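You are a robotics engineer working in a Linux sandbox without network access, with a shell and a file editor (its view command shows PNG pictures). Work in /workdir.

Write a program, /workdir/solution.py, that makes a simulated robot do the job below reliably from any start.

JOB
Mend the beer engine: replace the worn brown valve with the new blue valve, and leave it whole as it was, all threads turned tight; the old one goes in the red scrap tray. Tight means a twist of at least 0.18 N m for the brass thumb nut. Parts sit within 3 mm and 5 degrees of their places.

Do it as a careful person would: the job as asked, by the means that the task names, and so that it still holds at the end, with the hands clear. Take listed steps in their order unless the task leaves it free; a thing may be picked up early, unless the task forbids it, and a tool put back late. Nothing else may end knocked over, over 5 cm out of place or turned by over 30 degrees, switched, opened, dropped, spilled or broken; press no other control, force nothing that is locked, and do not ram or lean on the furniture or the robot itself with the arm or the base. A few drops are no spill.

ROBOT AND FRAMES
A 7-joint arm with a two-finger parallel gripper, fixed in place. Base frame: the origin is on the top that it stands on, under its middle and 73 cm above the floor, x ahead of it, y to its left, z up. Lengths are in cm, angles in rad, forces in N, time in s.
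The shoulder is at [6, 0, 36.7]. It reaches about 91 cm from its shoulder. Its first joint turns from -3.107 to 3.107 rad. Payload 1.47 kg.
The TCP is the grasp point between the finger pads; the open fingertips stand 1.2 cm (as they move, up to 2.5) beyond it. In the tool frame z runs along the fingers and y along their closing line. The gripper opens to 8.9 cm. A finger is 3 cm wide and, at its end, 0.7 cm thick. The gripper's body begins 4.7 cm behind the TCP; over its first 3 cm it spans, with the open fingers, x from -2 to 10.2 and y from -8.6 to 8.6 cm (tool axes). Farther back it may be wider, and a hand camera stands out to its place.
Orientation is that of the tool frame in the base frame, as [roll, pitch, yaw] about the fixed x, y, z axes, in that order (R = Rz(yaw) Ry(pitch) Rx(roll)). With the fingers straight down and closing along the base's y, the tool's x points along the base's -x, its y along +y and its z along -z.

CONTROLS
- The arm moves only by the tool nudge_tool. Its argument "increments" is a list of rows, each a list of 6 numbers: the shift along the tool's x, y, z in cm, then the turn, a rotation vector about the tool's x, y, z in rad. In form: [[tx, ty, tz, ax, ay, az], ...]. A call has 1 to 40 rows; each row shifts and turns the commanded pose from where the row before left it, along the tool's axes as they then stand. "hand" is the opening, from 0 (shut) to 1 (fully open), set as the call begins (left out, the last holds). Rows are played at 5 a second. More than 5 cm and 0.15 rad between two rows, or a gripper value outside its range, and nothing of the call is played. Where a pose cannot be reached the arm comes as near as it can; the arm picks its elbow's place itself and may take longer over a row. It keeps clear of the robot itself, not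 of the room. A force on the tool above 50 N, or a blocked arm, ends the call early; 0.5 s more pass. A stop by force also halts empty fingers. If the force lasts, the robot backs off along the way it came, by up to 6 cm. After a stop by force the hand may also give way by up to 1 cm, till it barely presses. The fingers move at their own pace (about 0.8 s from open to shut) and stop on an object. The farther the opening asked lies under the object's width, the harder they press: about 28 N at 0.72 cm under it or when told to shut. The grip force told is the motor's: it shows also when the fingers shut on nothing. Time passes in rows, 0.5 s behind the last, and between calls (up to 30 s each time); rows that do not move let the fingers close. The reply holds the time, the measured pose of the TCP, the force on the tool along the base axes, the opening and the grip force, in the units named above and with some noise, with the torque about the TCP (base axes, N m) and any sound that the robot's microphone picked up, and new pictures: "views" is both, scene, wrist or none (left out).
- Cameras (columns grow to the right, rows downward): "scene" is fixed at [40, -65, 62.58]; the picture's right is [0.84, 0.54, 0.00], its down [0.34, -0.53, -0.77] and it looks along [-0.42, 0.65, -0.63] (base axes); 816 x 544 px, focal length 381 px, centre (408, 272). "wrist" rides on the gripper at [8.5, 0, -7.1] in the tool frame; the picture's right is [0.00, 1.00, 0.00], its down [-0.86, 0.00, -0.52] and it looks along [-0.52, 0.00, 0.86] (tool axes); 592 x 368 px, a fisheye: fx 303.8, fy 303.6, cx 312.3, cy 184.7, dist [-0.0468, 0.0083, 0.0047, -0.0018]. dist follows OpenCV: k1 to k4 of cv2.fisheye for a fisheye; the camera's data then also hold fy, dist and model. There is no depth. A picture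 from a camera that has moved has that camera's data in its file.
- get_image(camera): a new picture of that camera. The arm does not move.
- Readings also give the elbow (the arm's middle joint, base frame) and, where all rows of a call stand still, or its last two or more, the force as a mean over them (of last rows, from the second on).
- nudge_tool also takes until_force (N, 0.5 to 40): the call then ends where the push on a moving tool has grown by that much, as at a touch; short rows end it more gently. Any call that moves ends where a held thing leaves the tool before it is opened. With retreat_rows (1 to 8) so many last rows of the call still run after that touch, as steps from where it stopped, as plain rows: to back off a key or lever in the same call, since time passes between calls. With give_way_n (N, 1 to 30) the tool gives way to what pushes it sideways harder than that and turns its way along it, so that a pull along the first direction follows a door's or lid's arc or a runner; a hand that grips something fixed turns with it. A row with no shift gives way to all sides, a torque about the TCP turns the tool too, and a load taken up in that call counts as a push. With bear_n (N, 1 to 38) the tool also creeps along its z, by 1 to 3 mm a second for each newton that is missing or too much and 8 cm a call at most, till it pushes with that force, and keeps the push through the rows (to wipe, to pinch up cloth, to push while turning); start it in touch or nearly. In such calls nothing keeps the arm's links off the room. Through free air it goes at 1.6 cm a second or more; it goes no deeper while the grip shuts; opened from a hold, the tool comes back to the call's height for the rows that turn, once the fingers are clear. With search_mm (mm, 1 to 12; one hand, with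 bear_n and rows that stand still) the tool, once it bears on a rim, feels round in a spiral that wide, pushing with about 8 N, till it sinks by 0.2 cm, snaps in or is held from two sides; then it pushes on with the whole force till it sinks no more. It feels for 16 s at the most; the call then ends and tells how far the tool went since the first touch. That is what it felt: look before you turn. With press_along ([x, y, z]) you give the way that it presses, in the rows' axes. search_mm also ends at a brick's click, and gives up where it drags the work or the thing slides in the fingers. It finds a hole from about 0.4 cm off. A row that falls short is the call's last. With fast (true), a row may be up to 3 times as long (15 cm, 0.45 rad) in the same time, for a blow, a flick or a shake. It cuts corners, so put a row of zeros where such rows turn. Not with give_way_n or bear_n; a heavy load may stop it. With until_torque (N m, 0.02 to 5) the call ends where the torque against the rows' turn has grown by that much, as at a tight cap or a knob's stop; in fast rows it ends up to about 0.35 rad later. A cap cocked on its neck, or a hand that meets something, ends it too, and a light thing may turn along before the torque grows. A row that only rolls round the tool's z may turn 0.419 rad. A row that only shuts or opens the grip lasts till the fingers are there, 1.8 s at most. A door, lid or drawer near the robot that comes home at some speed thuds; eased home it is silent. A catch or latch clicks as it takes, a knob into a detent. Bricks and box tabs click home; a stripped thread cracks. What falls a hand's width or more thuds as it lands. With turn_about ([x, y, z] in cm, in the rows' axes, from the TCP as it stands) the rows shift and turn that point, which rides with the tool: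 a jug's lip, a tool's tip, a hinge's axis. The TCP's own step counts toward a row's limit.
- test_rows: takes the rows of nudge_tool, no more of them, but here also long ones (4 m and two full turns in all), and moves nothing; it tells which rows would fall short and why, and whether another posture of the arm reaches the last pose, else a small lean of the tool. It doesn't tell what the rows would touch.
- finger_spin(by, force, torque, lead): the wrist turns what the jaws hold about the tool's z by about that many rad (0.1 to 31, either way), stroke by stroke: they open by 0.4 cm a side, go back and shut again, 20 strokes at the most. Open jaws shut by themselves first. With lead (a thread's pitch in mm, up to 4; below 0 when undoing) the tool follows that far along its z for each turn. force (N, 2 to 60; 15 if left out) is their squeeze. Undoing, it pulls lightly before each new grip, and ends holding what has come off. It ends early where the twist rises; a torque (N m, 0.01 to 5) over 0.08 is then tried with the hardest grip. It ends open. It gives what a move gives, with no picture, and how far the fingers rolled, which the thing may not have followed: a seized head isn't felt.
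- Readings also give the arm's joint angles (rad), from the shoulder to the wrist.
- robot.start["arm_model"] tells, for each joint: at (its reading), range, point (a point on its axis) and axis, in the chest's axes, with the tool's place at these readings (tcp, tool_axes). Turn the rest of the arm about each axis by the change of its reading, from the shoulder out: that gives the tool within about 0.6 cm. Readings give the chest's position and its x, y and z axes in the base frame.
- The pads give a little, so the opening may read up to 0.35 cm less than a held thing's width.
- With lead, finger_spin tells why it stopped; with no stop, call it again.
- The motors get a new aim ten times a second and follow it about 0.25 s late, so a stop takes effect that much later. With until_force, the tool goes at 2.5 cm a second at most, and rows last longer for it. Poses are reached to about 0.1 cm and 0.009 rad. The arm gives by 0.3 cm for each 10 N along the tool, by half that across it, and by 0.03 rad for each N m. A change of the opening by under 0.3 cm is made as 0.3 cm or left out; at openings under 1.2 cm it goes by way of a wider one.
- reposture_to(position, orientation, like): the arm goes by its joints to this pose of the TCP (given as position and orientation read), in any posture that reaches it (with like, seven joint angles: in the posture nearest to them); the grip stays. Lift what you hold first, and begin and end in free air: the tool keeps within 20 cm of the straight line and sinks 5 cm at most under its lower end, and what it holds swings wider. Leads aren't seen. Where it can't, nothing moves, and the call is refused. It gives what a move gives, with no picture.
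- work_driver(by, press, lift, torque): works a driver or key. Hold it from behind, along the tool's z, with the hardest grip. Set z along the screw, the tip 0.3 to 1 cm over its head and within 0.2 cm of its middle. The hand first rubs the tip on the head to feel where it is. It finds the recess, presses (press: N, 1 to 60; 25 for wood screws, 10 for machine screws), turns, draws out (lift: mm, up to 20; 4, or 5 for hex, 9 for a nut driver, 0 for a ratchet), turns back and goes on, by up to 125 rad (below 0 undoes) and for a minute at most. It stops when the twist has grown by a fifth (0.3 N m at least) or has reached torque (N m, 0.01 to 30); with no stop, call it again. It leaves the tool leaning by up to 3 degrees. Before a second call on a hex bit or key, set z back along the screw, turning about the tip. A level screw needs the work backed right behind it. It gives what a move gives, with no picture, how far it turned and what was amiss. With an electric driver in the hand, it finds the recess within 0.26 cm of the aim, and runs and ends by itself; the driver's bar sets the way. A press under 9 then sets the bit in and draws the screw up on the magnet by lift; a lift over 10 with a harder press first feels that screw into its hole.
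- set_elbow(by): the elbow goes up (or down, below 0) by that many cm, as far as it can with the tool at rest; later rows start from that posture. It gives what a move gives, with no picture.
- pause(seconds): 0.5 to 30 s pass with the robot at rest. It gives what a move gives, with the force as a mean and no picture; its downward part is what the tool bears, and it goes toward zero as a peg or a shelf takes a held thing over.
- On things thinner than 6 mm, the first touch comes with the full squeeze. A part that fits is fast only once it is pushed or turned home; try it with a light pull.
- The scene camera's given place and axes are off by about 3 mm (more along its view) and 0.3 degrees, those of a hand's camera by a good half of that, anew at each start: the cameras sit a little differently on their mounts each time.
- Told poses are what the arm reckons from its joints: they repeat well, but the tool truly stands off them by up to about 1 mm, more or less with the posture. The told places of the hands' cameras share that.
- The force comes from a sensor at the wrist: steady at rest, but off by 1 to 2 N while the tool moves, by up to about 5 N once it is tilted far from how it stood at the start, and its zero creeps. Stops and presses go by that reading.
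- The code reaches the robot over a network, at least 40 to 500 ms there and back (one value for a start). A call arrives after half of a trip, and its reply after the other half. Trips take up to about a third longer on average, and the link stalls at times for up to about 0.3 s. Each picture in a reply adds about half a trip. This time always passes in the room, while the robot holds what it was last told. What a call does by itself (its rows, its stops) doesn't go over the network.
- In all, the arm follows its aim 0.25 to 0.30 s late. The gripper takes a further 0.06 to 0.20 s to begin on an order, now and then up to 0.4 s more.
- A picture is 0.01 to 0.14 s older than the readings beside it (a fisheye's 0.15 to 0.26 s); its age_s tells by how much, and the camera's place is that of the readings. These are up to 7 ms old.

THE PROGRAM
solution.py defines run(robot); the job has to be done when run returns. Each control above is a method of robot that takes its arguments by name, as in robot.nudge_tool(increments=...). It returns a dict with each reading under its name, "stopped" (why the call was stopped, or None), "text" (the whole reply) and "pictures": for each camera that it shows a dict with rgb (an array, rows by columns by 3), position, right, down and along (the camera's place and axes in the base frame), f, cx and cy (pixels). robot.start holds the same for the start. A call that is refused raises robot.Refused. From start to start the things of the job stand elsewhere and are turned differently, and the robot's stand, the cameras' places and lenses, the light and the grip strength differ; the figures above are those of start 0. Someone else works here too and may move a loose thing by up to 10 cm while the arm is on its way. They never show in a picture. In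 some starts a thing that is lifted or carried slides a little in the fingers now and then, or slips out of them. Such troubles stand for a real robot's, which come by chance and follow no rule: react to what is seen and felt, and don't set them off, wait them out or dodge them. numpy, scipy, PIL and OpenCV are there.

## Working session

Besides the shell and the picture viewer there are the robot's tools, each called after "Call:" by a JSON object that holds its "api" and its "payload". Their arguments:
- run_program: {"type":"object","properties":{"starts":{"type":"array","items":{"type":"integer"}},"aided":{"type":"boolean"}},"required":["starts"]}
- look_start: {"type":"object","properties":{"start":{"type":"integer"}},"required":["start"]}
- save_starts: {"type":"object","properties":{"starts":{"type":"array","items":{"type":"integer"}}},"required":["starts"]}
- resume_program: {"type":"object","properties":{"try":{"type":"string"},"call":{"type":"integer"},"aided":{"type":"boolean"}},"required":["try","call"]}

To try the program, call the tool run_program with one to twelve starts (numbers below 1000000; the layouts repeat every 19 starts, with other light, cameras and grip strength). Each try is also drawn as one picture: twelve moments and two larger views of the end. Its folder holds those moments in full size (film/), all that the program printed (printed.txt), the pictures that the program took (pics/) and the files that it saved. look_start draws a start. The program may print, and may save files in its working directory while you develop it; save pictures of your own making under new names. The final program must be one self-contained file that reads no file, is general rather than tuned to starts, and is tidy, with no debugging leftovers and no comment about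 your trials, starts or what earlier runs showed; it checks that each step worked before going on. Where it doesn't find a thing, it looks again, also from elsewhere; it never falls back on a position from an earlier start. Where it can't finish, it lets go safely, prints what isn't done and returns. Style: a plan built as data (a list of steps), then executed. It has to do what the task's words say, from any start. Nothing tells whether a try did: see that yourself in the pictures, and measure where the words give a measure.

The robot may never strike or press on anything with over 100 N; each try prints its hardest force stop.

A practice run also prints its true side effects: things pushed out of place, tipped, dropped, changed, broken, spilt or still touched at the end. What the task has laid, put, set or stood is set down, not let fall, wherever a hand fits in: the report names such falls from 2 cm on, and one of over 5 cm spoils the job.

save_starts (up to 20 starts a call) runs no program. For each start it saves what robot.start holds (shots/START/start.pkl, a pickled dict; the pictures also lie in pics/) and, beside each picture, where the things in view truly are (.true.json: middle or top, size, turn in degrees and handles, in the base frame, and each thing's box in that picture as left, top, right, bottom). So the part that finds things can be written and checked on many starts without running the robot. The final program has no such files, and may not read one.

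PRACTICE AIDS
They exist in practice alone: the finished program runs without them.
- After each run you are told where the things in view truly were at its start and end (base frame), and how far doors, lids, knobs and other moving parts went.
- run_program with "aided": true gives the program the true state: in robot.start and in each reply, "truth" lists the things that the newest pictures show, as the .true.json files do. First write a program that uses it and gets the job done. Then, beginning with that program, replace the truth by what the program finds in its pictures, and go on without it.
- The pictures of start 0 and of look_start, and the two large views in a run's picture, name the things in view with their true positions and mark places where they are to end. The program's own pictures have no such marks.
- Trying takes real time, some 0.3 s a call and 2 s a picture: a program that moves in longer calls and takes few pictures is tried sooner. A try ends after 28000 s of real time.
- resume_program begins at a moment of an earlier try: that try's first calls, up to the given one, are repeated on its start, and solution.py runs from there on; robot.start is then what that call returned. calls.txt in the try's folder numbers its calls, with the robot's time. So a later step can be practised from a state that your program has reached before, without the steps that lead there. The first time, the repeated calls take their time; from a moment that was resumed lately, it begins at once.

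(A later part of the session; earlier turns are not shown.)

```bash
cd /workdir && cat src/arm.py src/dev.py; sed -n 1,330p src/job.py
```

```text
# ---------------------------------------------------------------- the arm

FULL_OPENING = 8.89
PAD_MIDDLE = 1.5                # the pads bear this far beyond the TCP
WRIST = 24.7                    # the wrist's middle lies this far behind the TCP
WRIST_SWING = 2.6               # the camera's side may point this far off straight outward


def tool_axes(yaw, lean=0.0):
    """Fingers down with the camera's side toward `yaw`; a lean tips the wrist toward that side."""
    x, z = np.cos(lean) * heading(yaw) - np.sin(lean) * UP, -np.sin(lean) * heading(yaw) - np.cos(lean) * UP
    return np.column_stack([x, np.cross(z, x), z])


def outward(place):
    return bearing(place[:2] - SHOULDER[:2])


def wrist_at(place, axes):
    return place - WRIST * axes[:, 2]


def within_reach(place, yaw, lean):
    """Whether the wrist stays clear of the arm's own shoulder and of the end of its roll."""
    wrist = wrist_at(place, tool_axes(yaw, lean))
    return 23.0 < apart(wrist, SHOULDER) < 66.0 and abs(wrap(yaw - outward(wrist))) < WRIST_SWING


def fingertips(opening):
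    """How far beyond the TCP the fingers end."""
    return np.interp(opening, [2.8, 5.6, 8.9], [2.53, 2.2, 1.2])


def hand_blocks(opening):
    """The hand as blocks that reach back along the tool: (least x, greatest x, half width, foremost z)."""
    tip, jaw = fingertips(opening), opening / 2
    return [(-1.5, 1.5, jaw + 1.2, tip), (-1.7, 1.7, jaw + 2.9, tip - 2.6), (-2.0, 2.0, 6.0 + 0.3 * opening, -2.3),
            (-2.0, 3.8, 5.3, -4.3), (-5.6, 0.0, 1.9, -8.0), (3.7, 8.5, 1.5, -8.8), (7.0, 10.9, 1.5, -6.4),
            (-5.0, 5.0, 5.0, -12.0)]


def nearby(points, place, axes):
    return points[np.abs(points[:, :2] - place[:2]).max(1) < 15 + 18 * abs(axes[2, 0])]


def clearance(points, place, axes, blocks):
    """The least gap between the points of things and blocks that ride with the tool, coming straight down."""
    points = nearby(points, place, axes)
    if abs(axes[2, 0]) > 0.05:
        points = np.concatenate([points[points[:, 2] > drop] - drop * UP for drop in range(0, 14, 2)])
    x, y, z = ((points - place) @ axes).T[..., None]
    x0, x1, width, front = np.array(blocks).T
    return float(np.maximum(np.maximum(x0 - x, x - x1), np.maximum(np.abs(y) - width, z - front)).min(initial=5.0))


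def headroom(points, place, axes, blocks, gap):
    """The least height of the TCP over a place that leaves a gap between the blocks and the points or the bench."""
    x, y, z = ((nearby(points, place, axes) - at_height(place, 0)) @ axes).T[..., None]
    x0, x1, width, front = np.array(blocks).T
    sin, cos = -axes[2, 0] or 1e-9, -axes[2, 2]
    enters, leaves = np.sort([(x0 - gap - x) / sin, (x1 + gap - x) / sin], axis=0)
    leaves = np.minimum(leaves, (front + gap - z) / cos)
    over_bench = (front * cos + np.maximum(x0 * sin, x1 * sin)).max() + gap
    return float(leaves[(np.abs(y) < width + gap) & (enters < leaves)].max(initial=over_bench))


def path_through(stations, step):
    """Poses along a way through stations, each [reach, azimuth, height, the tool's swing off outward, lean]."""
    path = []
    for start, end in zip(stations, stations[1:]):
        change = end - start
        length = np.linalg.norm([change[0], change[1] * max(start[0], end[0]), change[2]])
        count = int(max(length / step, np.hypot(change[1] + change[3], change[4]) / 0.13)) + 1
        path += [(SHOULDER + reach * heading(azimuth) + z * UP, tool_axes(azimuth + swing, lean))
                 for reach, azimuth, z, swing, lean in np.linspace(start, end, count + 1)[1:]]
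    return path


class Arm:
    """Moves the tool between poses. Rows carry on from the commanded pose, so that is kept as the aim."""

    def __init__(self, robot):
        self.robot, self.reading = robot, robot.start
        self.opening = self.width
        self.mount = np.zeros(6)
        self.aim, self.aim_axes = self.place, self.axes

    place = property(lambda self: np.array(self.reading["position"], float))
    axes = property(lambda self: Rotation.from_euler("xyz", self.reading["orientation"]).as_matrix())
    yaw = property(lambda self: bearing(self.aim_axes[:, 0]))
    lean = property(lambda self: float(np.arcsin(-self.aim_axes[2, 0])))
    width = property(lambda self: self.reading["width"])
    force = property(lambda self: np.array(self.reading.get("mean force", self.reading["wrist_force"]), float))
    twist = property(lambda self: self.reading["ft_torque"][2])

    def follow(self, path, rest=0, **options):
        """Plays a path of (place, axes). False if a force, a twist or the arm's reach cut it short."""
        path = path + [path[-1] if path else (self.aim, self.aim_axes)] * rest
        while path:
            rows, place, axes = [], self.aim, self.aim_axes
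            for next_place, next_axes in path[:40]:
                shift = np.round(axes.T @ (next_place - place), 2)
                spin = np.round(Rotation.from_matrix(axes.T @ next_axes).as_rotvec(), 3)
                rows.append([*shift, *spin])
                place, axes = place + axes @ shift, axes @ turn(spin)
            self.reading = self.robot.nudge_tool(increments=np.array(rows).tolist(), **options)
            if self.reading["stopped"] or "out of reach" in self.reading["text"]:
                self.aim, self.aim_axes = self.place, self.axes
                return False
            self.aim, self.aim_axes, path = place, axes, path[40:]
        return True

    def line(self, place, axes=None, step=3.0, rest=0, **options):
        spin = Rotation.from_matrix(self.aim_axes.T @ (self.aim_axes if axes is None else axes)).as_rotvec()
        count = int(max(np.linalg.norm(place - self.aim) / step, np.linalg.norm(spin) / 0.14)) + 1
        return self.follow([(self.aim + (place - self.aim) * s, self.aim_axes @ turn(spin * s))
                            for s in np.arange(1, count + 1) / count], rest, **options)

    def to_height(self, z, step=3.0, **options):
        """Straight up or down. False if it was stopped on the way."""
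        aim, axes = self.aim, self.aim_axes
        arrived = self.line(at_height(aim, z), step=step, **options)
        if not arrived and self.reading["stopped"]:
            self.aim, self.aim_axes = at_height(aim, self.place[2]), axes
        return arrived

    def station(self, place=None, yaw=0.0, lean=0.0):
        """The aim as a station; or a pose as one that is reached without passing the end of the wrist's roll."""
        azimuth = outward(self.aim)
        if place is None:
            roll = self.reading["joint angles"][6]
            return np.array([apart(self.aim, SHOULDER), azimuth, self.aim[2],
                             wrap(self.yaw - azimuth + roll) - roll, self.lean])
        return np.array([apart(place, SHOULDER), azimuth + wrap(outward(place) - azimuth), place[2],
                         wrap(yaw - outward(place)), lean])

    def swing_to(self, swing):
        """How far the tool has to roll to point this far off outward."""
        return swing - self.station()[3]

    def go_round(self, place, yaw, lean=0.0, **options):
        """Moves round the arm's base to a pose."""
        return self.follow(path_through([self.station(), self.station(place, yaw, lean)], 3.0), **options)

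    def roll(self, angle, rise=0.0, step=0.41, **options):
        """Turns the upright tool about its own axis, anticlockwise from above."""
        aim, yaw, count = self.aim, self.yaw, int(abs(angle) / step) + 1
        arrived = self.follow([(aim + rise * s * UP, tool_axes(yaw + angle * s))
                               for s in np.arange(1, count + 1) / count], **options)
        if not arrived:
            self.aim, self.aim_axes = at_height(aim, self.place[2]), tool_axes(self.yaw)
        return arrived

    def settle(self, place, axes=None, within=0.025):
        """Goes to a pose and works off what the joints' friction leaves over."""
        axes = self.aim_axes if axes is None else axes
        if not self.line(place, axes, rest=1):
            return False
        for _ in range(4):
            miss, tilt = place - self.place, Rotation.from_matrix(axes @ self.axes.T)
            if np.linalg.norm(miss) < within and tilt.magnitude() < within / 8:
                break
            if not self.line(self.aim + miss, tilt.as_matrix() @ self.aim_axes, rest=1):
                return False
        self.aim, self.aim_axes = place, axes
        return True

    def jaws(self, opening):
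        """Opens or shuts the fingers and waits until they stand."""
        self.opening = opening
        self.follow([], 1, hand=min(opening / FULL_OPENING, 1.0))
        for _ in range(4):
            before = self.width
            if abs(before - opening) < 0.2 or self.reading["grasp_force"] > 10:
                break
            self.follow([], 1)
            if abs(self.width - before) < 0.05:
                break

    def straighten_elbow(self):
        """Brings an elbow that has wandered sideways back over the line from shoulder to tool."""
        joints = self.reading["joint angles"]
        if abs(joints[2]) > 0.25 and apart(self.aim, SHOULDER) > 24 and abs(self.lean) < 0.35:
            azimuth = outward(self.aim)
            like = [azimuth, joints[1], 0.0, joints[3], 0.0, joints[5], float(wrap(azimuth - self.yaw))]
            orientation = Rotation.from_matrix(self.aim_axes).as_euler("xyz").tolist()
            try:
                self.reading = self.robot.reposture_to(position=self.aim.tolist(), orientation=orientation, like=like)
            except self.robot.Refused:
                pass

    def look(self):
        return View(self.robot.get_image(camera="wrist")["pictures"]["wrist"], self.mount)


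import pickle, time
STATE = {'n': 0, 'clock': 0, 'truth': [], 'last': None}
def fmt(a):
    if isinstance(a, (list, tuple)): return '(' + ' '.join(fmt(x) for x in a) + ')'
    if isinstance(a, np.ndarray): return '[' + ' '.join('%.2f' % x if abs(x) > 0.02 or x == 0 else '%.3f' % x for x in a.ravel()) + ']'
    if isinstance(a, float): return '%.2f' % a
    return str(a)
def note(*a):
    with open('log.txt', 'a') as f: f.write('%d %.0fs ' % (STATE['n'], STATE['clock']) + ' '.join(fmt(x) for x in a) + '\n')
NAMES = {'near nut': 'brass thumb nut', 'far nut': 'brass thumb nut', 'barrel': 'clear barrel', 'old valve': 'worn brown valve', 'new valve': 'blue valve', 'tray': 'red scrap tray'}
def true_thing(name, near):
    ts = [t for t in STATE['truth'] if t['name'] == NAMES.get(name, name)]
    return min(ts, key=lambda t: np.linalg.norm(np.array(t['centre']) - near[:3])) if ts else None
def truth(name, pose):
    t = true_thing(name, pose)
    return 'T(%.2f %.2f z%.1f t%s y%s)' % (t['centre'][0] - pose[0], t['centre'][1] - pose[1], t['foot_top_z'][0], t.get('tilt'), t['yaw']) if t else ''
def truth_in_hand(name):
    r = STATE['last']; p = np.array(r['position']); t = true_thing(name, p)
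    if not t: return ''
    R = Rotation.from_euler('xyz', r['orientation']).as_matrix()
    return 'H' + fmt((np.array([*t['centre'][:2], t['foot_top_z'][0]]) - p) @ R) + 't%s' % t.get('tilt')
class Logged:
    def __init__(s, robot):
        s.r = robot; s.start = robot.start; s.Refused = robot.Refused; STATE['truth'] = robot.start.get('truth', []); STATE['last'] = robot.start; s.prev = {}
    def __getattr__(s, name):
        def call(**k):
            r = getattr(s.r, name)(**k); STATE['n'] += 1
            if 'position' in r: STATE['last'] = r; STATE['clock'] = r['clock']
            if r.get('truth'):
                STATE['truth'] = r['truth']
            d = {x: y for x, y in r.items() if x != 'pictures'}; d['call'] = (name, k); d['n'] = STATE['n']
            with open('log.pkl', 'ab') as f: pickle.dump(d, f)
            for l in r['text'].split('\n'):
                if 'heard' in l or 'reach' in l or (r.get('stopped') and l.startswith('stopped') and not any(u in k for u in ('until_force', 'until_torque'))): note('!!', l[:150])
            return r
        return call

RESUME = None
def save_state(job, index):
    import zlib
    b = job.bench and {k: v for k, v in vars(job.bench).items() if k not in ('cells',)}
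    if b: b['room'], b['inland'] = (np.round(np.minimum(b[k], 12) * 8).astype(np.uint8) for k in ('room', 'inland')); b['fixtures'] = b['fixtures'].astype(np.float32)
    plain = {k: v for k, v in vars(job).items() if k not in ('robot', 'arm', 'bench', 'things', 'views', 'hold')}
    d = dict(n=STATE['n'], index=index, plain=plain, bench=b, mount=job.arm.mount, aim=(job.arm.aim, job.arm.aim_axes),
             things={n: ([k for k, v in globals().items() if v is t.kind][0], {a: b for a, b in vars(t).items() if a not in ('name', 'kind')}) for n, t in job.things.items()})
    open('state_%d.bin' % index, 'wb').write(zlib.compress(pickle.dumps(d)))
def load_state(job):
    import zlib, base64
    if RESUME is None: return 0
    d = pickle.loads(zlib.decompress(base64.b64decode(RESUME)))
    vars(job).update(d['plain']); job.arm.mount = d['mount']; job.arm.aim, job.arm.aim_axes = d['aim']; STATE['n'] = d['n']
    job.things = {n: Thing(n, globals()[k], **rest) for n, (k, rest) in d['things'].items()}
    b = job.bench = Bench.__new__(Bench); vars(b).update(d['bench']); b.cells = lattice([0, 0], b.HALF, b.CELL)
    b.room, b.inland = b.room / 8, b.inland / 8
    return d['index']

# ---------------------------------------------------------------- the job

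SEEN = 0.42                     # a likeness above this counts as the thing
TIGHT = 0.28                    # N m to which the nuts are done up
STROKE = 2.3                    # a nut is turned from this far on one side of outward to as far on the other
STACK = ("near nut", "far nut", "top plate", "piston", "barrel")    # in the order in which they come off
YAWS = np.arange(-18, 18) * np.pi / 18
LEANS = sorted(np.r_[np.arange(-11, 7) / 10, 0.65], key=abs)        # at which the hand still clears the bench
PROBES = [np.zeros(3)] + [radius * heading(2 * np.pi * k / count)
                          for radius, count in ((0.08, 6), (0.16, 12), (0.25, 16)) for k in range(count)]


def tip_toward(pose, yaw):
    """How far a thing's top is tipped toward a heading."""
    axis = axes_of(pose)[:, 2]
    return float(np.arctan2(axis @ heading(yaw), axis[2]))


def grip_place(kind, pose, yaw, lean):
    """Where the TCP is in a grip that keeps the fingers off the ground, as the thing lies and once it is stood up."""
    def least(tip):
        return 0.15 + 1.5 * abs(np.sin(tip)) + (fingertips(kind.width) - PAD_MIDDLE) * np.cos(tip)

    axis = axes_of(pose)[:, 2]
    pads = pose[:3] + max(kind.grip - PAD_MIDDLE, least(lean - tip_toward(pose, yaw))) * axis
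    pads[2] = max(pads[2], placed(shape(kind), pose)[:, 2].min() + least(lean))
    return pads - PAD_MIDDLE * tool_axes(yaw, lean)[:, 2]


@dataclass
class Hold:
    """A thing in the hand."""
    thing: Thing
    foot: np.ndarray            # in the tool's axes
    lean: float                 # of the tool when the thing is upright
< truncated lines 288-321 >
...f.rise(z)
        arm.straighten_elbow()
        options = {} if opening is None else {"hand": opening / FULL_OPENING}
        self.expect(arm.go_round(at_height(place, z), yaw, lean, **options), "the arm cannot get across")

    def carry(self, place, yaw, lean=0.0):
        """Takes the held thing over a place, never below it, keeping it low and over the bench."""
        arm, points = self.arm, self.obstacles()
        blocks = hand_blocks(arm.width) + [self.hold.block]

        def laid_out(stations):
            path = [(arm.aim, arm.aim_axes)] + path_through([station * [1, 1, 0, 1, 1] for station in stations], 1.0)
            least = np.array([max(headroom(points, *pose, blocks, 1.0),
                                  19.0 * (apart(wrist_at(*pose), SHOULDER) < 22.5)) for pose in path])
            least[0], least[-1] = max(least[0], arm.aim[2]), max(least[-1], place[2])
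            rows = np.arange(len(path))
            heights = (least - 2.0 * np.maximum(np.abs(rows - rows[:, None]) - 1, 0)).max(1)
            near_edge = np.maximum(6 - self.bench.edge_from(np.array([point for point, _ in path])), 0)
            cost = np.sum(1 + ((heights - blocks[-1][3]) / 3) ** 2 + 2 * near_edge)
            return cost, [(at_height(point, z), axes) for (point, axes), z in zip(path, heights)]

        corners = placed(np.array([[x, y, 0] for x in (-14, -7, 0, 7, 14) for y in (-11, -7, 7, 11)]), self.frame)
        detours = [[arm.station(corner, *attitude)] for corner in corners
                   for attitude in ((arm.yaw, arm.lean), (yaw, lean)) if within_reach(corner, *attitude)]
        path = min((laid_out([arm.station(), *via, arm.station(place, yaw, lean)]) for via in [[]] + detours),
                   key=lambda way: way[0])[1]
        note('carry', len(path), np.array([p[2] - self.hold.foot[2] for p, _ in path[::3]]))  #D
        self.rise(path[0][0][2])
        self.expect(arm.follow(path[1:]), "the arm cannot get across")

    def expect(self, went_well, complaint):
        self.check_hold()
        if not went_well:
            raise Trouble(complaint)

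    def rise(self, z):
        if self.arm.aim[2] < z - 0.1:
            self.expect(self.arm.to_height(z, 1.5 if self.hold else 3.0), "the arm cannot rise")

    def sink(self, z):
        """Down through what should be free air; False if something is in the way."""
        return self.arm.to_height(z, 1.0, until_force=4)

    def view_from(self, place, yaw):
        if self.bench:
            self.travel(place, yaw)
        self.expect(self.arm.go_round(place, yaw, rest=2), "the arm cannot get to a viewpoint")
        return self.arm.look()

    # ---- finding the engine and its surroundings

    def find_engine(self):
        arm = self.arm
        self.rise(34.0)
        start, views = arm.aim, [View(picture) for picture in self.robot.start["pictures"].values()]
        for swing in (None, -2.4, -1.2, 0.0, 1.2, 2.4):
            if swing is not None:
                views.append(self.view_from(start, outward(start) + swing))
            for place, yaw in engine_guesses(views, SHOULDER, 62):
                facing = np.clip(wrap(bearing(start - place) - outward(start)), -WRIST_SWING, WRIST_SWING)
                views.append(self.view_from(start, outward(start) + facing))
                if self.sight_nuts(views[-1], place, 0.3):
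                    return
        raise Trouble("the engine is not to be seen")

    def sight_nuts(self, view, near, least):
        """Sets the engine's frame from a view if that shows two nuts the right way apart near a place."""
        place, yaw = engine_guesses([view], near, 12, 1)[0]
        nuts = [locate(view, NUT, pose_at(place + side * ROD_X * heading(yaw), NUT.home), 1.0) for side in (-1, 1)]
        note('sight', place, yaw, [(n[0][:2], n[1]) for n in nuts])  #D
        if min(score for _, score in nuts) < least or abs(apart(nuts[0][0], nuts[1][0]) - 2 * ROD_X) > 0.5:
            return False
        self.set_frame(nuts[0][0], nuts[1][0])
        return True

    def set_frame(self, one, other):
        near, far = sorted((one[:2], other[:2]), key=lambda place: apart(place, SHOULDER))
        self.frame = pose_at((near + far) / 2, 0, bearing(far - near))
        self.homes = {"near nut": near, "far nut": far}

    def measure_engine(self):
        """Looks at the nuts from all round, which tells both where they are and how the camera sits."""
        arm = self.arm
        self.view_from(at_height(self.frame, arm.aim[2]), self.frame[3])
        arm.straighten_elbow()
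        if not self.sight_nuts(self.view_from(at_height(self.frame, 27), self.frame[3]), self.frame, SEEN):
            raise Trouble("the engine is not where it was seen")
        centre, straight = at_height(self.frame, 0), outward(self.frame)
        close = [self.view_from(centre + 18.5 * UP, straight + swing) for swing in (2.2, 1.1, 0.0, -1.1, -2.2)]
        self.rise(32.0)
        self.views = [self.view_from(centre + 32 * UP, self.frame[3] + swing) for swing in (-np.pi / 2, np.pi / 2, 0.0)]
        for _ in range(2):
            arm.mount, nuts = calibrate(close, self.views, list(self.homes.values()))
            self.set_frame(*nuts)
        self.views += close
        note('mount', arm.mount, 'frame', self.frame)  #D

    def survey_bench(self):
        self.things = {name: Thing(name, kind, pose_at(self.homes.get(name, self.frame), kind.home, self.frame[3]))
                       for name, kind in (("near nut", NUT), ("far nut", NUT), ("top plate", PLATE), ("piston", PISTON),
                                          ("barrel", BARREL), ("old valve", OLD_VALVE))}
        along = heading(self.frame[3])
        beyond = min(26.0, 62 - apart(self.frame, SHOULDER))
        self.views.append(self.view_from(at_height(self.frame, 32) + beyond * along, self.frame[3]))
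        self.bench = Bench(self.frame, self.views)
        for name, kind in (("new valve", NEW_VALVE), ("tray", TRAY)):
            self.things[name] = Thing(name, kind)
            self.seek(self.things[name], self.frame, 45, self.views)
        note('leaflet', self.bench.leaflet, [(t.name, t.pose) for t in self.things.values()][-2:])  #D

    def viewpoints(self, near):
        """(place, yaw) of the hand for looking at a place from several sides, and then at the bench round it."""
        x, y, _ = self.bench.local(at_height(near, 0))
        for ahead, swing in ((4, 0.0), (0, 1.7), (0, -1.7), (14, 0.0), (-8, 0.0), (14, 1.7), (-8, -1.7)):
            place = placed(np.array([x + ahead, np.clip(y, -6, 6), 27.0]), self.frame)
            reach = apart(place, SHOULDER)
            place += heading(outward(place)) * (np.clip(reach, 25, 62) - reach)
            yield place, outward(place) + swing

    def seek(self, thing, near, half, views=()):
        """Finds a thing that stands on the bench: in the views at hand, else in new ones from all round."""
        def best_of(some):
            found = [sighting for view in some for sighting in
                     (sightings(view, thing.kind, near, half) if thing.kind.paint
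                      else [locate_turned(view, thing.kind, pose_at(near, 0), half)])]
            others = [other.pose for other in self.things.values()
                      if other is not thing and other.kind is thing.kind and other.pose is not None]
            return max(((pose, score) for pose, score in found
                        if not self.bench.behind_leaflet(self.bench.local(pose[:3]))
                        and all(apart(pose, other) > 2 for other in others)),
                       key=lambda sighting: sighting[1], default=(None, 0.0))

        thing.pose, thing.last, (pose, score) = None, near, best_of(views)
        for viewpoint in self.viewpoints(near):
            if score > 0.62:
                break
            pose, score = max((pose, score), best_of([self.view_from(*viewpoint)]), key=lambda sighting: sighting[1])
        note('seek', thing.name, pose, score)  #D
        if score < 0.52:
            raise Trouble(f"the {thing.name} is not to be seen standing on the bench")
        thing.pose = pose

    def search(self, thing):
        views = [self.view_from(*viewpoint) for viewpoint in list(self.viewpoints(thing.last))[:3]]
        note('search', thing.name, thing.last, truth(thing.name, thing.last))  #D
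        self.seek(thing, thing.last, 13, views)

    def home_of(self, thing):
        return self.homes.get(thing.name, self.frame)

    def at_home(self, thing, pose=None):
        """Whether a thing is on or in its own seat of the engine."""
        pose = thing.pose if pose is None else pose
        return stands(pose) and pose[2] > 1.0 and apart(pose, self.home_of(thing)) < 0.6

    def scrapped(self, thing):
        tray = self.things["tray"]
        middle = placed(0.5 * thing.kind.height * UP, thing.pose)
        x, y, z = (middle - tray.pose[:3]) @ axes_of(tray.pose)
        return thing.kind is OLD_VALVE and abs(x) < TRAY.slab[0] - 1 and abs(y) < TRAY.slab[1] - 1 and z < 2.2

    @staticmethod
    def on_bench(thing):
        return stands(thing.pose) and thing.pose[2] < 0.5

    # ---- choosing grips and places

    def engine_yaw(self, kind):
        """Along the tie rods; for a valve a little off, so that the camera sees past the rod."""
        return self.frame[3] + 0.24 * (kind in VALVES)

    def best_grip(self, kind, pose, points, yaws, leans=(0.0,), room=0.8, limit=np.inf):
        """(cost, yaw, lean) of the grip with most room and least turn and lean; if none costs under `limit`, that."""
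        best = (limit, 0.0, 0.0)
        for lean in leans:
            for yaw in yaws:
                upright = lean - tip_toward(pose, yaw)
                cost = 2 * abs(wrap(yaw - self.frame[3])) + sum(40 * abs(a) + 20 * a * a for a in (lean, upright))
                cost += 8 * bool(lean)
                if cost >= best[0] or not min(LEANS) - 0.1 < upright < max(LEANS) + 0.1:
                    continue
                place = grip_place(kind, pose, yaw, lean)
                if within_reach(place, yaw, lean):
                    gap = clearance(points, place, tool_axes(yaw, lean), hand_blocks(kind.opening))
                    if gap > room:
                        best = min(best, (cost + 4 * max(2.0 - gap, 0) ** 2, yaw, lean))
        return best

    def choose_grip(self, thing):
        kind, pose = thing.kind, thing.pose
        if self.at_home(thing):
            return self.engine_yaw(kind), 0.0
        if kind.slab:
            yaws = pose[3] + np.array([0, np.pi])
        elif stands(pose):
            yaws = self.frame[3] + YAWS
        else:
            yaws = bearing(axes_of(pose)[:, 2]) + np.array([0, np.pi])
        cost, yaw, lean = self.best_grip(kind, pose, self.obstacles(thing), yaws, LEANS, room=0.1)
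        if cost == np.inf:
            raise Trouble(f"there is no room to grip the {thing.name}")
        return yaw, lean

    @staticmethod
    def hand_at(kind, pose, yaw, lean=0.0):
        return grip_place(kind, pose, yaw, lean), tool_axes(yaw, lean), hand_blocks(kind.opening)

    def choose_parking(self, thing, lean=0.0):
        """A pose on the bench for the held part. Those still in the engine get places too, the bulkiest first."""
        parts = [self.things[name] for name in STACK]
        later = [part for part in parts if part.pose is not None and self.at_home(part) and not self.rebuilding]
        valve, tray = self.things["new valve"], self.things["tray"]
        fixed = np.concatenate([self.bench.fixtures, placed(shape(TRAY), tray.pose)])
        hands = [self.hand_at(kind, pose_at(self.frame, kind.home), self.engine_yaw(kind)) for kind in (BARREL, OLD_VALVE)]
        if valve.pose is not None and self.on_bench(valve):
            for pose in (valve.pose, pose_at(tray.pose, TRAY_FLOOR)):
                grip = self.best_grip(NEW_VALVE, pose, fixed, self.frame[3] + YAWS, LEANS, room=0.4)[1:]
                hands.append(self.hand_at(NEW_VALVE, pose, *grip))
        everyone = sorted(later + [thing], key=lambda part: -part.kind.bulk)
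        lane = [self.hand_at(BARREL, pose_at(placed(np.array([0, y, 0]), self.frame), 5.5), self.frame[3])
                for y in (-7, 7) if later]
        for queue, room, ways in ((everyone, 0.8, lane), (everyone, 0.8, []), (everyone, 0.4, []), ([thing], 0.4, [])):
            planned = {}
            for part in queue:
                earlier = STACK[:STACK.index(part.name)] if part in later else ()
                shapes = {name: placed(shape(self.things[name].kind), pose) for name, pose in planned.items()}
                there = [self.obstacles(part, *(self.things[name] for name in earlier))]
                there += [points for name, points in shapes.items() if name in earlier]
                after = [self.hand_at(self.things[name].kind, pose, pose[3]) for name, pose in planned.items()
                         if name not in earlier]
                pose = self.free_pose(part.kind, np.concatenate(there), np.concatenate(there + list(shapes.values())),
                                      hands + ways + after, lean * (part is thing), room)
                if pose is None:
                    break
                if part is thing:
                    note('park', thing.name, self.bench.local(pose[:3]), wrap(pose[3] - self.frame[3]), len(planned), room)  #D
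                    return pose
                planned[part.name] = pose
        raise Trouble(f"there is no room on the bench for the {thing.name}")

    def free_pose(self, kind, there, taken, hands, lean, room):
        """The handiest pose on bare bench with the part off `taken` and out of `hands`, and its grip off `there`."""
        bench = self.bench
        places = placed(lattice([0, 0], 42, 0.7).reshape(-1, 3), self.frame)
        reach = np.linalg.norm(places - SHOULDER, axis=1)
        spare = np.minimum(bench.room_at(places), KDTree(taken[:, :2]).query(places[:, :2])[0] - 0.4) - kind.radius
        costs = (0.2 * np.linalg.norm(places - self.frame[:3], axis=1) + 0.7 * np.maximum(28 - reach, 0)
                 + np.maximum(reach - 56, 0) + 1.5 * np.maximum(3.0 - spare, 0))
        costs[(spare < 0.8) | (reach < 24) | (reach > 66)] = np.inf
        least, best = np.inf, None
        for k in np.argsort(costs):
            if costs[k] + 1.0 >= least:
                break
            for yaw in self.frame[3] + np.array([0, 1, -1, 2, -2, 3, -3, 4, -4, 5, -5, 6]) * np.pi / 6:
                pose = pose_at(places[k], 0, yaw)
                own = placed(shape(kind), pose)
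                if costs[k] + 2 * abs(yaw - self.frame[3]) >= least or bench.room_at(own).min() < 0.8:
                    continue
                cost = costs[k] + self.best_grip(kind, pose, there, [yaw], room=room)[0]
                if cost >= least or (lean and self.best_grip(kind, pose, there, [yaw], [lean], 1.2 * room)[0] == np.inf):
                    continue
```

```bash
cd /workdir && sed -n 330,830p src/job.py
```

```text
                    continue
                gap = min(clearance(taken, places[k], tool_axes(yaw), [(-kind.bulk, kind.bulk, kind.radius, 9.0)]),
                          *(clearance(own, *hand) for hand in hands))
                cost += 2 * max(2.5 - gap, 0)
                if gap > room + 0.4 and cost < least:
                    least, best = cost, pose
        return best

    def choose_tray_spot(self):
        """Where in the tray the hand can set a valve down, and with what lean."""
        tray, points, best = self.things["tray"].pose, self.obstacles(), (np.inf, None, 0.0)
        yaws = tray[3] + np.arange(8) * np.pi / 4
        for offset in sorted(lattice([0, 0], 3, 1.0).reshape(-1, 3), key=np.linalg.norm):
            pose, off_middle = pose_at(placed(offset, tray), TRAY_FLOOR), np.linalg.norm(offset)
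            limit = best[0] - off_middle
            cost, yaw, lean = self.best_grip(OLD_VALVE, pose, points, yaws, [a for a in LEANS if abs(a) < 0.35], 0.4, limit)
            if cost < limit:
                best = (cost + off_middle, pose_at(pose, TRAY_FLOOR, yaw), lean)
        if best[1] is None:
            raise Trouble("the hand cannot get into the tray")
        return best[1:]

    # ---- taking hold and letting go

    def close_in(self, thing, yaw, lean):
        """Brings the open fingers round a thing. False if it is not there any more."""
        arm, kind = self.arm, thing.kind
        axes = tool_axes(yaw, lean)
        top = placed(shape(kind), thing.pose)[:, 2].max()
        if self.at_home(thing) and kind in (PLATE, NUT):
            top = max(top, PISTON.home + PISTON.height - 1.0)
        self.travel(at_height(grip_place(kind, thing.pose, yaw, lean), top + 4.0), yaw, lean, kind.opening)
        for z, half in ((top + 4.0, 1.5), (None, 0.5)):
            place = grip_place(kind, thing.pose, yaw, lean)
            place = place if z is None else at_height(place, z)
            if not (arm.line(at_height(place, arm.aim[2]), axes) and self.sink(place[2]) and arm.settle(place, axes, 0.05)):
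                return False
            pose, score = locate(arm.look(), kind, thing.pose, half)
            note('see', thing.name, pose, score, 'moved', (pose - thing.pose)[:2], truth(thing.name, pose))  #D
            if score < (SEEN if z and self.on_bench(thing) else 0.25):
                return False
            if z or apart(pose, thing.pose) > 0.25:
                thing.pose = pose
                if kind.slab:
                    yaw = pose[3] + np.pi * round((yaw - pose[3]) / np.pi)
                    axes = tool_axes(yaw, lean)
        return arm.settle(grip_place(kind, thing.pose, yaw, lean), axes)

    def reach_for(self, thing):
        for _ in range(4):
            if self.close_in(thing, *self.choose_grip(thing)):
                return
            self.rise(19.0)
            if self.on_bench(thing):
                self.seek(thing, thing.pose, 13)
            elif not self.at_home(thing):
                thing.pose, thing.last = None, thing.pose
                self.search(thing)
        raise Trouble(f"the fingers cannot get round the {thing.name}")

    def gripping(self, kind):
        return abs(self.arm.width - kind.width) < 0.3 and self.arm.reading["grasp_force"] > 5

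    def grip(self, thing):
        """Shuts the fingers on a thing that stands between them."""
        self.arm.jaws(thing.kind.squeeze)
        return self.gripping(thing.kind)

    def register(self, thing):
        """Notes how a thing that has just been gripped lies in the hand."""
        arm = self.arm
        foot = (thing.pose[:3] - arm.place) @ arm.axes * [1, 0, 1]
        self.hold = Hold(thing, foot, round(arm.lean - tip_toward(thing.pose, arm.yaw), 2))
        thing.pose, thing.last = None, thing.pose
        self.hold.seen = self.foot_seen(0.3)[0]
        note('hold', thing.name, foot, self.hold.lean, 'seen', self.hold.seen, 'w', arm.width, truth_in_hand(thing.name))  #D

    def pick_up(self, thing):
        for _ in range(3):
            self.reach_for(thing)
            if self.grip(thing):
                self.register(thing)
                return self.draw_out()
            self.arm.jaws(thing.kind.opening)
        raise Trouble(f"the {thing.name} cannot be gripped")

    def draw_out(self):
        """Lifts a held part that is in its seat straight out of it, stopping if it catches."""
        thing = self.hold.thing
        pose, kind = self.held_pose(), thing.kind
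        if self.at_home(thing, pose) and pose[2] < kind.free:
            drawn = self.arm.to_height(kind.free + self.hold.foot[2], 0.5, until_force=40 if kind in VALVES else 10)
            self.expect(drawn, f"the {thing.name} is caught")

    def held_pose(self):
        arm, hold = self.arm, self.hold
        return pose_of(arm.place + arm.axes @ hold.foot, arm.axes @ hold.axes)

    def foot_seen(self, play):
        """Where the picture shows the held thing's foot, in the tool's axes, and its likeness."""
        arm, kind = self.arm, self.hold.thing.kind
        view, pose = arm.look(), self.held_pose()
        shifts = np.arange(-play, 0.3, 0.04)[:, None] * axes_of(pose)[:, 2]
        pose[:3] += shifts[likeness(view, kind, pose, shifts).argmax()]
        pose = refine(view, kind, pose, [0.1, 0.1, 0.2, 0, 0, 0])
        return (pose[:3] - arm.place) @ arm.axes, float(likeness(view, kind, pose)[0])

    def check_hold(self):
        """A slide in the fingers eases the grip only for a moment; if it stays slack, the thing has gone."""
        if self.hold and not self.gripping(self.hold.thing.kind):
            self.arm.follow([], 3)
            thing = self.hold.thing
            if not self.gripping(thing.kind):
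                thing.last, self.hold = self.held_pose(), None
                raise Trouble(f"the {thing.name} slipped out of the fingers")

    def track_hold(self):
        """Looks whether the held thing has slid in the fingers, and allows for it."""
        self.check_hold()
        hold = self.hold
        seen, score = self.foot_seen(3.0)
        slid = seen - hold.seen
        note('track', hold.thing.name, 'slid', slid, score, truth_in_hand(hold.thing.name))  #D
        if score > 0.25 and np.linalg.norm(slid) > 0.1 and abs(hold.lean) < 0.7:
            hold.foot, hold.seen = hold.foot + slid * [abs(slid[0]) > 0.08, 0, 1], seen

    def tool_for(self, place, z, axes):
        """Where the TCP is when the held thing's foot is at a place and height."""
        return at_height(place, z) - axes @ self.hold.foot

    def let_go(self, pose):
        thing = self.hold.thing
        self.arm.jaws(thing.kind.opening)
        self.hold, thing.pose = None, pose
        self.rise(max(pose[2] + thing.kind.height + 4.0, self.arm.aim[2] + 1.0))

    def set_down(self, pose, lean):
        """Stands the held thing on the level surface at a pose."""
        arm, thing, axes = self.arm, self.hold.thing, tool_axes(pose[3], lean)
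        self.carry(self.tool_for(pose, pose[2] + 2.0, axes), pose[3], lean)
        free = self.sink(self.tool_for(pose, pose[2] + 2.0, axes)[2])
        arm.follow([], 1)
        self.track_hold()
        level = self.tool_for(pose, pose[2], axes)[2]
        free = free and self.sink(level + 0.5) and arm.to_height(level - 1.2, 0.12, until_force=2.5)
        self.check_hold()
        if self.held_pose()[2] > pose[2] + 0.7:
            self.track_hold()
        foot = self.held_pose()
        note('down', thing.name, foot, free, arm.force, truth(thing.name, foot))  #D
        if free or foot[2] > pose[2] + 0.7:
            self.bench.mark(pose)
            raise Trouble(f"the {thing.name} does not come to stand where it should")
        self.let_go(pose_at(foot, pose[2], foot[3]))

    def park(self):
        lean = float(np.clip(self.hold.lean, min(LEANS), max(LEANS)))
        self.set_down(self.choose_parking(self.hold.thing, lean), lean)

    # ---- taking apart

    def unscrew(self, name):
        arm, nut = self.arm, self.things[name]
        if not self.at_home(nut):
            return
        self.reach_for(nut)
        if nut.pose[2] == NUT.home:
            self.homes[name] = nut.pose[:2].copy()
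        for stroke in range(14):
            arm.roll(arm.swing_to(-STROKE), rest=2)
            if not self.grip(nut):
                raise Trouble(f"the {name} cannot be gripped")
            if stroke == 0:
                arm.roll(0.6, step=0.1)
            lift = PITCH * STROKE / np.pi
            arm.roll(arm.swing_to(STROKE), lift)
            nut.pose[2] += lift
            note('stroke', stroke, arm.twist, arm.place, arm.width, truth(name, nut.pose))  #D
            if nut.pose[2] > NUT_RESTS - 0.05 and not self.thread_holds(nut):
                self.draw_out()
                return self.park()
            arm.jaws(NUT.opening)
        raise Trouble(f"the {name} does not come off")

    def thread_holds(self, nut):
        """Pulls lightly at the gripped nut. If it comes along, it is in the hand from then on."""
        arm, aim, z = self.arm, self.arm.aim[2], self.arm.place[2]
        holds = not arm.to_height(aim + 0.5, 0.06, rest=2, until_force=5)
        note('tug', holds, arm.place[2] - z, arm.force)  #D
        if holds:
            arm.to_height(aim)
        else:
            nut.pose[2] = min(nut.pose[2], NUT_RESTS + 0.06) + arm.place[2] - z
            self.register(nut)
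        return holds

    def remove(self, name):
        if self.at_home(self.things[name]):
            self.pick_up(self.things[name])
            self.park()

    def scrap(self, name):
        valve, tray = self.things[name], self.things["tray"]
        self.seek(tray, tray.pose, 14)
        if self.scrapped(valve):
            return
        self.fetch(valve)
        self.set_down(*self.choose_tray_spot())
        self.seek(tray, tray.pose, 14)
        if not self.scrapped(valve):
            valve.pose, valve.last = None, valve.pose
            raise Trouble(f"the {name} is not in the tray")

    # ---- putting together

    def fetch(self, thing):
        """Picks a part up with the tool upright, moving it to where that can be done first."""
        self.rebuilding = True
        for _ in range(3):
            self.pick_up(thing)
            if abs(self.hold.lean) < 0.05:
                return
            self.park()
        raise Trouble(f"the {thing.name} cannot be taken upright")

    def bring_over(self, place, z, yaw):
        axes = tool_axes(yaw)
        self.carry(self.tool_for(place, z + 1.5, axes), yaw)
        self.arm.settle(self.arm.aim, axes, 0.06)
        self.track_hold()

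    def enter(self, place, rim, through, yaw, force):
        """Lowers the held part from over `rim` until its foot is under `through`, trying all round where it catches."""
        arm, axes = self.arm, tool_axes(yaw)
        for probe in PROBES:
            above = self.tool_for(at_height(place, 0) + probe, rim + 0.25, axes)
            if arm.aim[2] > above[2] + 0.5:
                arm.line(at_height(above, arm.aim[2]))
                self.sink(above[2])
            arm.to_height(above[2])
            arm.settle(above, axes)
            miss = self.held_pose()[:2] - place[:2]  #D
            arm.to_height(self.tool_for(place, through - 0.25, axes)[2], 0.1, until_force=force)
            self.check_hold()
            note('enter', self.hold.thing.name, probe[:2], miss, self.held_pose(), arm.force, arm.reading['stopped'] is not None, truth(self.hold.thing.name, self.held_pose()))  #D
            if self.held_pose()[2] >= through:
                self.track_hold()
            foot = self.held_pose()[2]
            if foot < through:
                return
            if foot < rim - 0.7:
                rim = foot + 0.1
        raise Trouble(f"the {self.hold.thing.name} does not go in")

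    def seat(self, force):
        """Lowers the entered part until it stands, and checks that it is home."""
        arm, kind = self.arm, self.hold.thing.kind
        for _ in range(3):
            home = arm.place[2] - self.held_pose()[2] + kind.home
            if arm.aim[2] < home + 0.5 or arm.to_height(home + 0.4, 0.5, until_force=force):
                arm.to_height(home - 0.1 - 0.04 * force, 0.1, until_force=force)
            self.check_hold()
            note('seat', self.held_pose(), arm.force, truth(self.hold.thing.name, self.held_pose()))  #D
            if abs(self.held_pose()[2] - kind.home) > 0.15:
                self.track_hold()
            if self.held_pose()[2] < kind.home + 0.2:
                return
            force = min(2 * force, 35)
        raise Trouble(f"the {self.hold.thing.name} does not go home")

    def release_in_engine(self):
        self.arm.to_height(self.arm.place[2] + 0.02)
        self.let_go(pose_at(self.held_pose(), self.hold.thing.kind.home, self.frame[3]))

    def inspect(self, thing):
        """Looks whether a part that was let go sits in the middle of the engine."""
        self.arm.follow([], 2)
        pose, score = locate(self.arm.look(), thing.kind, thing.pose, 0.6)
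        note('seated', thing.name, pose - self.frame, score, truth(thing.name, pose))  #D
        if score > SEEN and apart(pose, self.frame) > 0.3:
            raise Trouble(f"the {thing.name} does not sit right")
        if score > SEEN:
            thing.pose = pose

    def fit_valve(self, name):
        arm, valve, yaw = self.arm, self.things[name], self.engine_yaw(NEW_VALVE)
        self.fetch(valve)
        self.bring_over(self.frame, 2.9, yaw)
        self.enter(self.frame, 2.9, 2.7, yaw, 6)
        arm.to_height(arm.aim[2] - 2.2, 0.1, until_force=22)
        self.check_hold()
        note('pushed', self.held_pose(), arm.force, arm.reading['stopped'] is not None, truth(name, self.held_pose()))  #D
        self.release_in_engine()
        self.press_home(valve)
        self.inspect(valve)

    def press_home(self, valve):
        """Presses on the valve with the shut fingers, then feels how high it stands."""
        arm, top = self.arm, NEW_VALVE.home + NEW_VALVE.height + fingertips(0.0)
        arm.jaws(0.0)
        for force in (34, 40, 40):
            arm.to_height(top - 2.0, 0.1, until_force=force)
            arm.to_height(arm.place[2] + 0.7, rest=1)
            arm.to_height(top - 0.6, 0.05, until_force=3)
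            proud = arm.place[2] - top
            note('pressed', force, proud, arm.force, truth(valve.name, valve.pose))  #D
            self.rise(top + 1.5)
            if abs(proud) < 0.2:
                return arm.jaws(NEW_VALVE.opening)
        raise Trouble(f"the {valve.name} does not go home")

    def fit_barrel(self, name):
        self.fetch(self.things[name])
        self.bring_over(self.frame, 4.4, self.frame[3])
        self.enter(self.frame, 2.9, 2.42, self.frame[3], 6)
        self.seat(4)
        self.release_in_engine()
        self.inspect(self.things[name])

    def fit_piston(self, name):
        barrel = self.things["barrel"].pose
        self.fetch(self.things[name])
        self.bring_over(barrel, PLATE.home, self.frame[3])
        self.enter(barrel, PLATE.home, PLATE.home - 0.8, self.frame[3], 3)
        self.seat(5)
        self.release_in_engine()
        self.inspect(self.things[name])

    def fit_plate(self, name):
        piston, top = self.things["piston"].pose, PISTON.home + PISTON.height
        self.fetch(self.things[name])
        self.bring_over(piston, top, self.frame[3])
        self.enter(piston, top, top - 0.8, self.frame[3], 4)
        self.enter(self.frame, ROD_TOP, PLATE.home + 0.6, self.frame[3], 4)
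        self.seat(6)
        self.release_in_engine()
        self.inspect(self.things[name])

    def run_on(self, name):
        """Sets a nut on its rod and turns it down to just short of the plate, which it would tilt on its own."""
        arm, nut, rod = self.arm, self.things[name], self.homes[name]
        if self.at_home(nut):
            self.reach_for(nut)
            self.regrip(nut)
        else:
            yaw = outward(rod) + STROKE
            self.fetch(nut)
            self.bring_over(rod, ROD_TOP, yaw)
            self.enter(rod, ROD_TOP, NUT_RESTS + 0.4, yaw, 4)
            arm.to_height(self.tool_for(rod, NUT_RESTS - 0.4, arm.aim_axes)[2], 0.06, until_force=3)
            self.check_hold()
            note('rests', self.held_pose(), arm.force, truth(name, self.held_pose()))  #D
            nut.pose, self.hold = pose_at(rod, NUT_RESTS), None
        for stroke in range(8):
            if stroke:
                self.regrip(nut)
            angle = arm.swing_to(-STROKE)
            drop = -angle * PITCH / (2 * np.pi)
            nut.pose[2] -= drop
            turned = arm.roll(angle, -drop, 0.3, until_torque=0.12)
            note('on', stroke, turned, arm.force, arm.twist, arm.place, truth(name, nut.pose))  #D
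            if stroke == 2 and not self.thread_holds(nut):
                raise Trouble(f"the {name} does not take the thread")
            if not turned or nut.pose[2] < NUT.home + 0.05:
                break
        arm.jaws(NUT.opening)
        nut.pose[2] = NUT.home
        self.rise(NUT_TOP + 4.5)

    def wind_back(self, nut):
        """Opens the fingers round a nut and turns them to where a stroke begins."""
        arm = self.arm
        arm.jaws(NUT.opening)
        arm.roll(arm.swing_to(STROKE))
        arm.settle(grip_place(NUT, nut.pose, 0.0, 0.0), within=0.06)

    def regrip(self, nut):
        self.wind_back(nut)
        if not self.grip(nut):
            raise Trouble(f"the {nut.name} cannot be gripped")

    def twist_at_rest(self):
        readings = []
        for _ in range(5):
            self.arm.follow([], 1)
            readings.append(self.arm.twist)
        return float(np.mean(readings))

    def tighten(self, name):
        """Turns a nut on in small steps until it has withstood the wanted twist in five of them."""
        arm, nut, twists = self.arm, self.things[name], [0.0] * 5
        self.reach_for(nut)
        for _ in range(3):
            self.wind_back(nut)
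            slack = self.twist_at_rest()
            arm.jaws(0.0)
            arm.roll(-1.5 * STROKE, step=0.08, until_torque=0.12)
            while arm.swing_to(-STROKE) < 0 and twists[-5] < TIGHT:
                arm.roll(-0.04, rest=1)
                twists = sorted(twists + [arm.twist - slack])
                note('tight', arm.twist - slack, bearing(arm.axes[:, 0]), arm.width, truth(name, nut.pose))  #D
            if twists[-5] > TIGHT - 0.04:
                break
        arm.jaws(NUT.opening)
        self.rise(NUT_TOP + 4.5)
        note('firm', name, twists[-5], len(twists))  #D
        if twists[-5] < TIGHT - 0.07:
            raise Trouble(f"the {name} does not come tight")

    def withdraw(self):
        self.rise(28.0)

    # ---- mishaps

    def free_hand(self):
        """Puts down what is held, or lets go of what is gripped."""
        self.check_hold()
        if self.hold:
            self.draw_out()
            self.park()
        elif self.arm.reading["grasp_force"] > 5:
            self.arm.jaws(self.arm.width + 1.0)

    def put_in_order(self):
        """Frees the hand, finds what is lost, and stands on the bench whatever has fallen over or onto the engine."""
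        self.free_hand()
        for thing in sorted(self.things.values(), key=lambda each: each.kind is not TRAY):
            if thing.pose is None and thing.kind is TRAY:
                self.seek(thing, thing.last, 25)
            elif thing.pose is None:
                self.search(thing)
            if not (self.on_bench(thing) or self.at_home(thing) or self.scrapped(thing)):
                self.pick_up(thing)
                self.park()

    def do(self, action, *names):
        """Carries out a step of the plan; after a mishap puts things in order and takes the step up again."""
        for tries_left in range(2, -1, -1):
            try:
                self.put_in_order()
                return getattr(self, action)(*names)
            except Trouble as trouble:
                note('TROUBLE', trouble); self.arm.look(); self.robot.get_image(camera='scene')  #D
                if not tries_left:
                    raise
                print(f"Trying again: {trouble}.")

    def lower_load(self):
        """Lets go of what is still held, on whatever lies under it."""
        if self.hold:
            self.sink(self.tool_for(self.arm.aim, -1.0, self.arm.aim_axes)[2])
            self.let_go(self.held_pose())

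    def give_up(self):
        for action in (self.free_hand, self.lower_load, self.withdraw):
            with suppress(Trouble, self.robot.Refused):
                action()


PLAN = [
    ("find_engine",),
    ("measure_engine",),
    ("survey_bench",),
    ("unscrew", "near nut"),
    ("unscrew", "far nut"),
    ("remove", "top plate"),
    ("remove", "piston"),
    ("remove", "barrel"),
    ("scrap", "old valve"),
    ("fit_valve", "new valve"),
    ("fit_barrel", "barrel"),
    ("fit_piston", "piston"),
    ("fit_plate", "top plate"),
    ("run_on", "far nut"),
    ("run_on", "near nut"),
    ("tighten", "near nut"),
    ("tighten", "far nut"),
    ("tighten", "near nut"),
    ("withdraw",),
]


def run(robot):
    robot = Logged(robot)  #D
    job = Job(robot)
    first = load_state(job)  #D
    for index, step in enumerate(PLAN):
        if index < first: continue  #D
        save_state(job, index)  #D
        note('==', index, *step)  #D
        try:
            job.do(*step)
        except (Trouble, robot.Refused) as trouble:
            note('GIVE UP', trouble)  #D
            job.give_up()
            print(f"Stopped: {trouble}. Not done:", "; ".join(" ".join(step) for step in PLAN[index:]))
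            return
    print("The beer engine is mended.")
```

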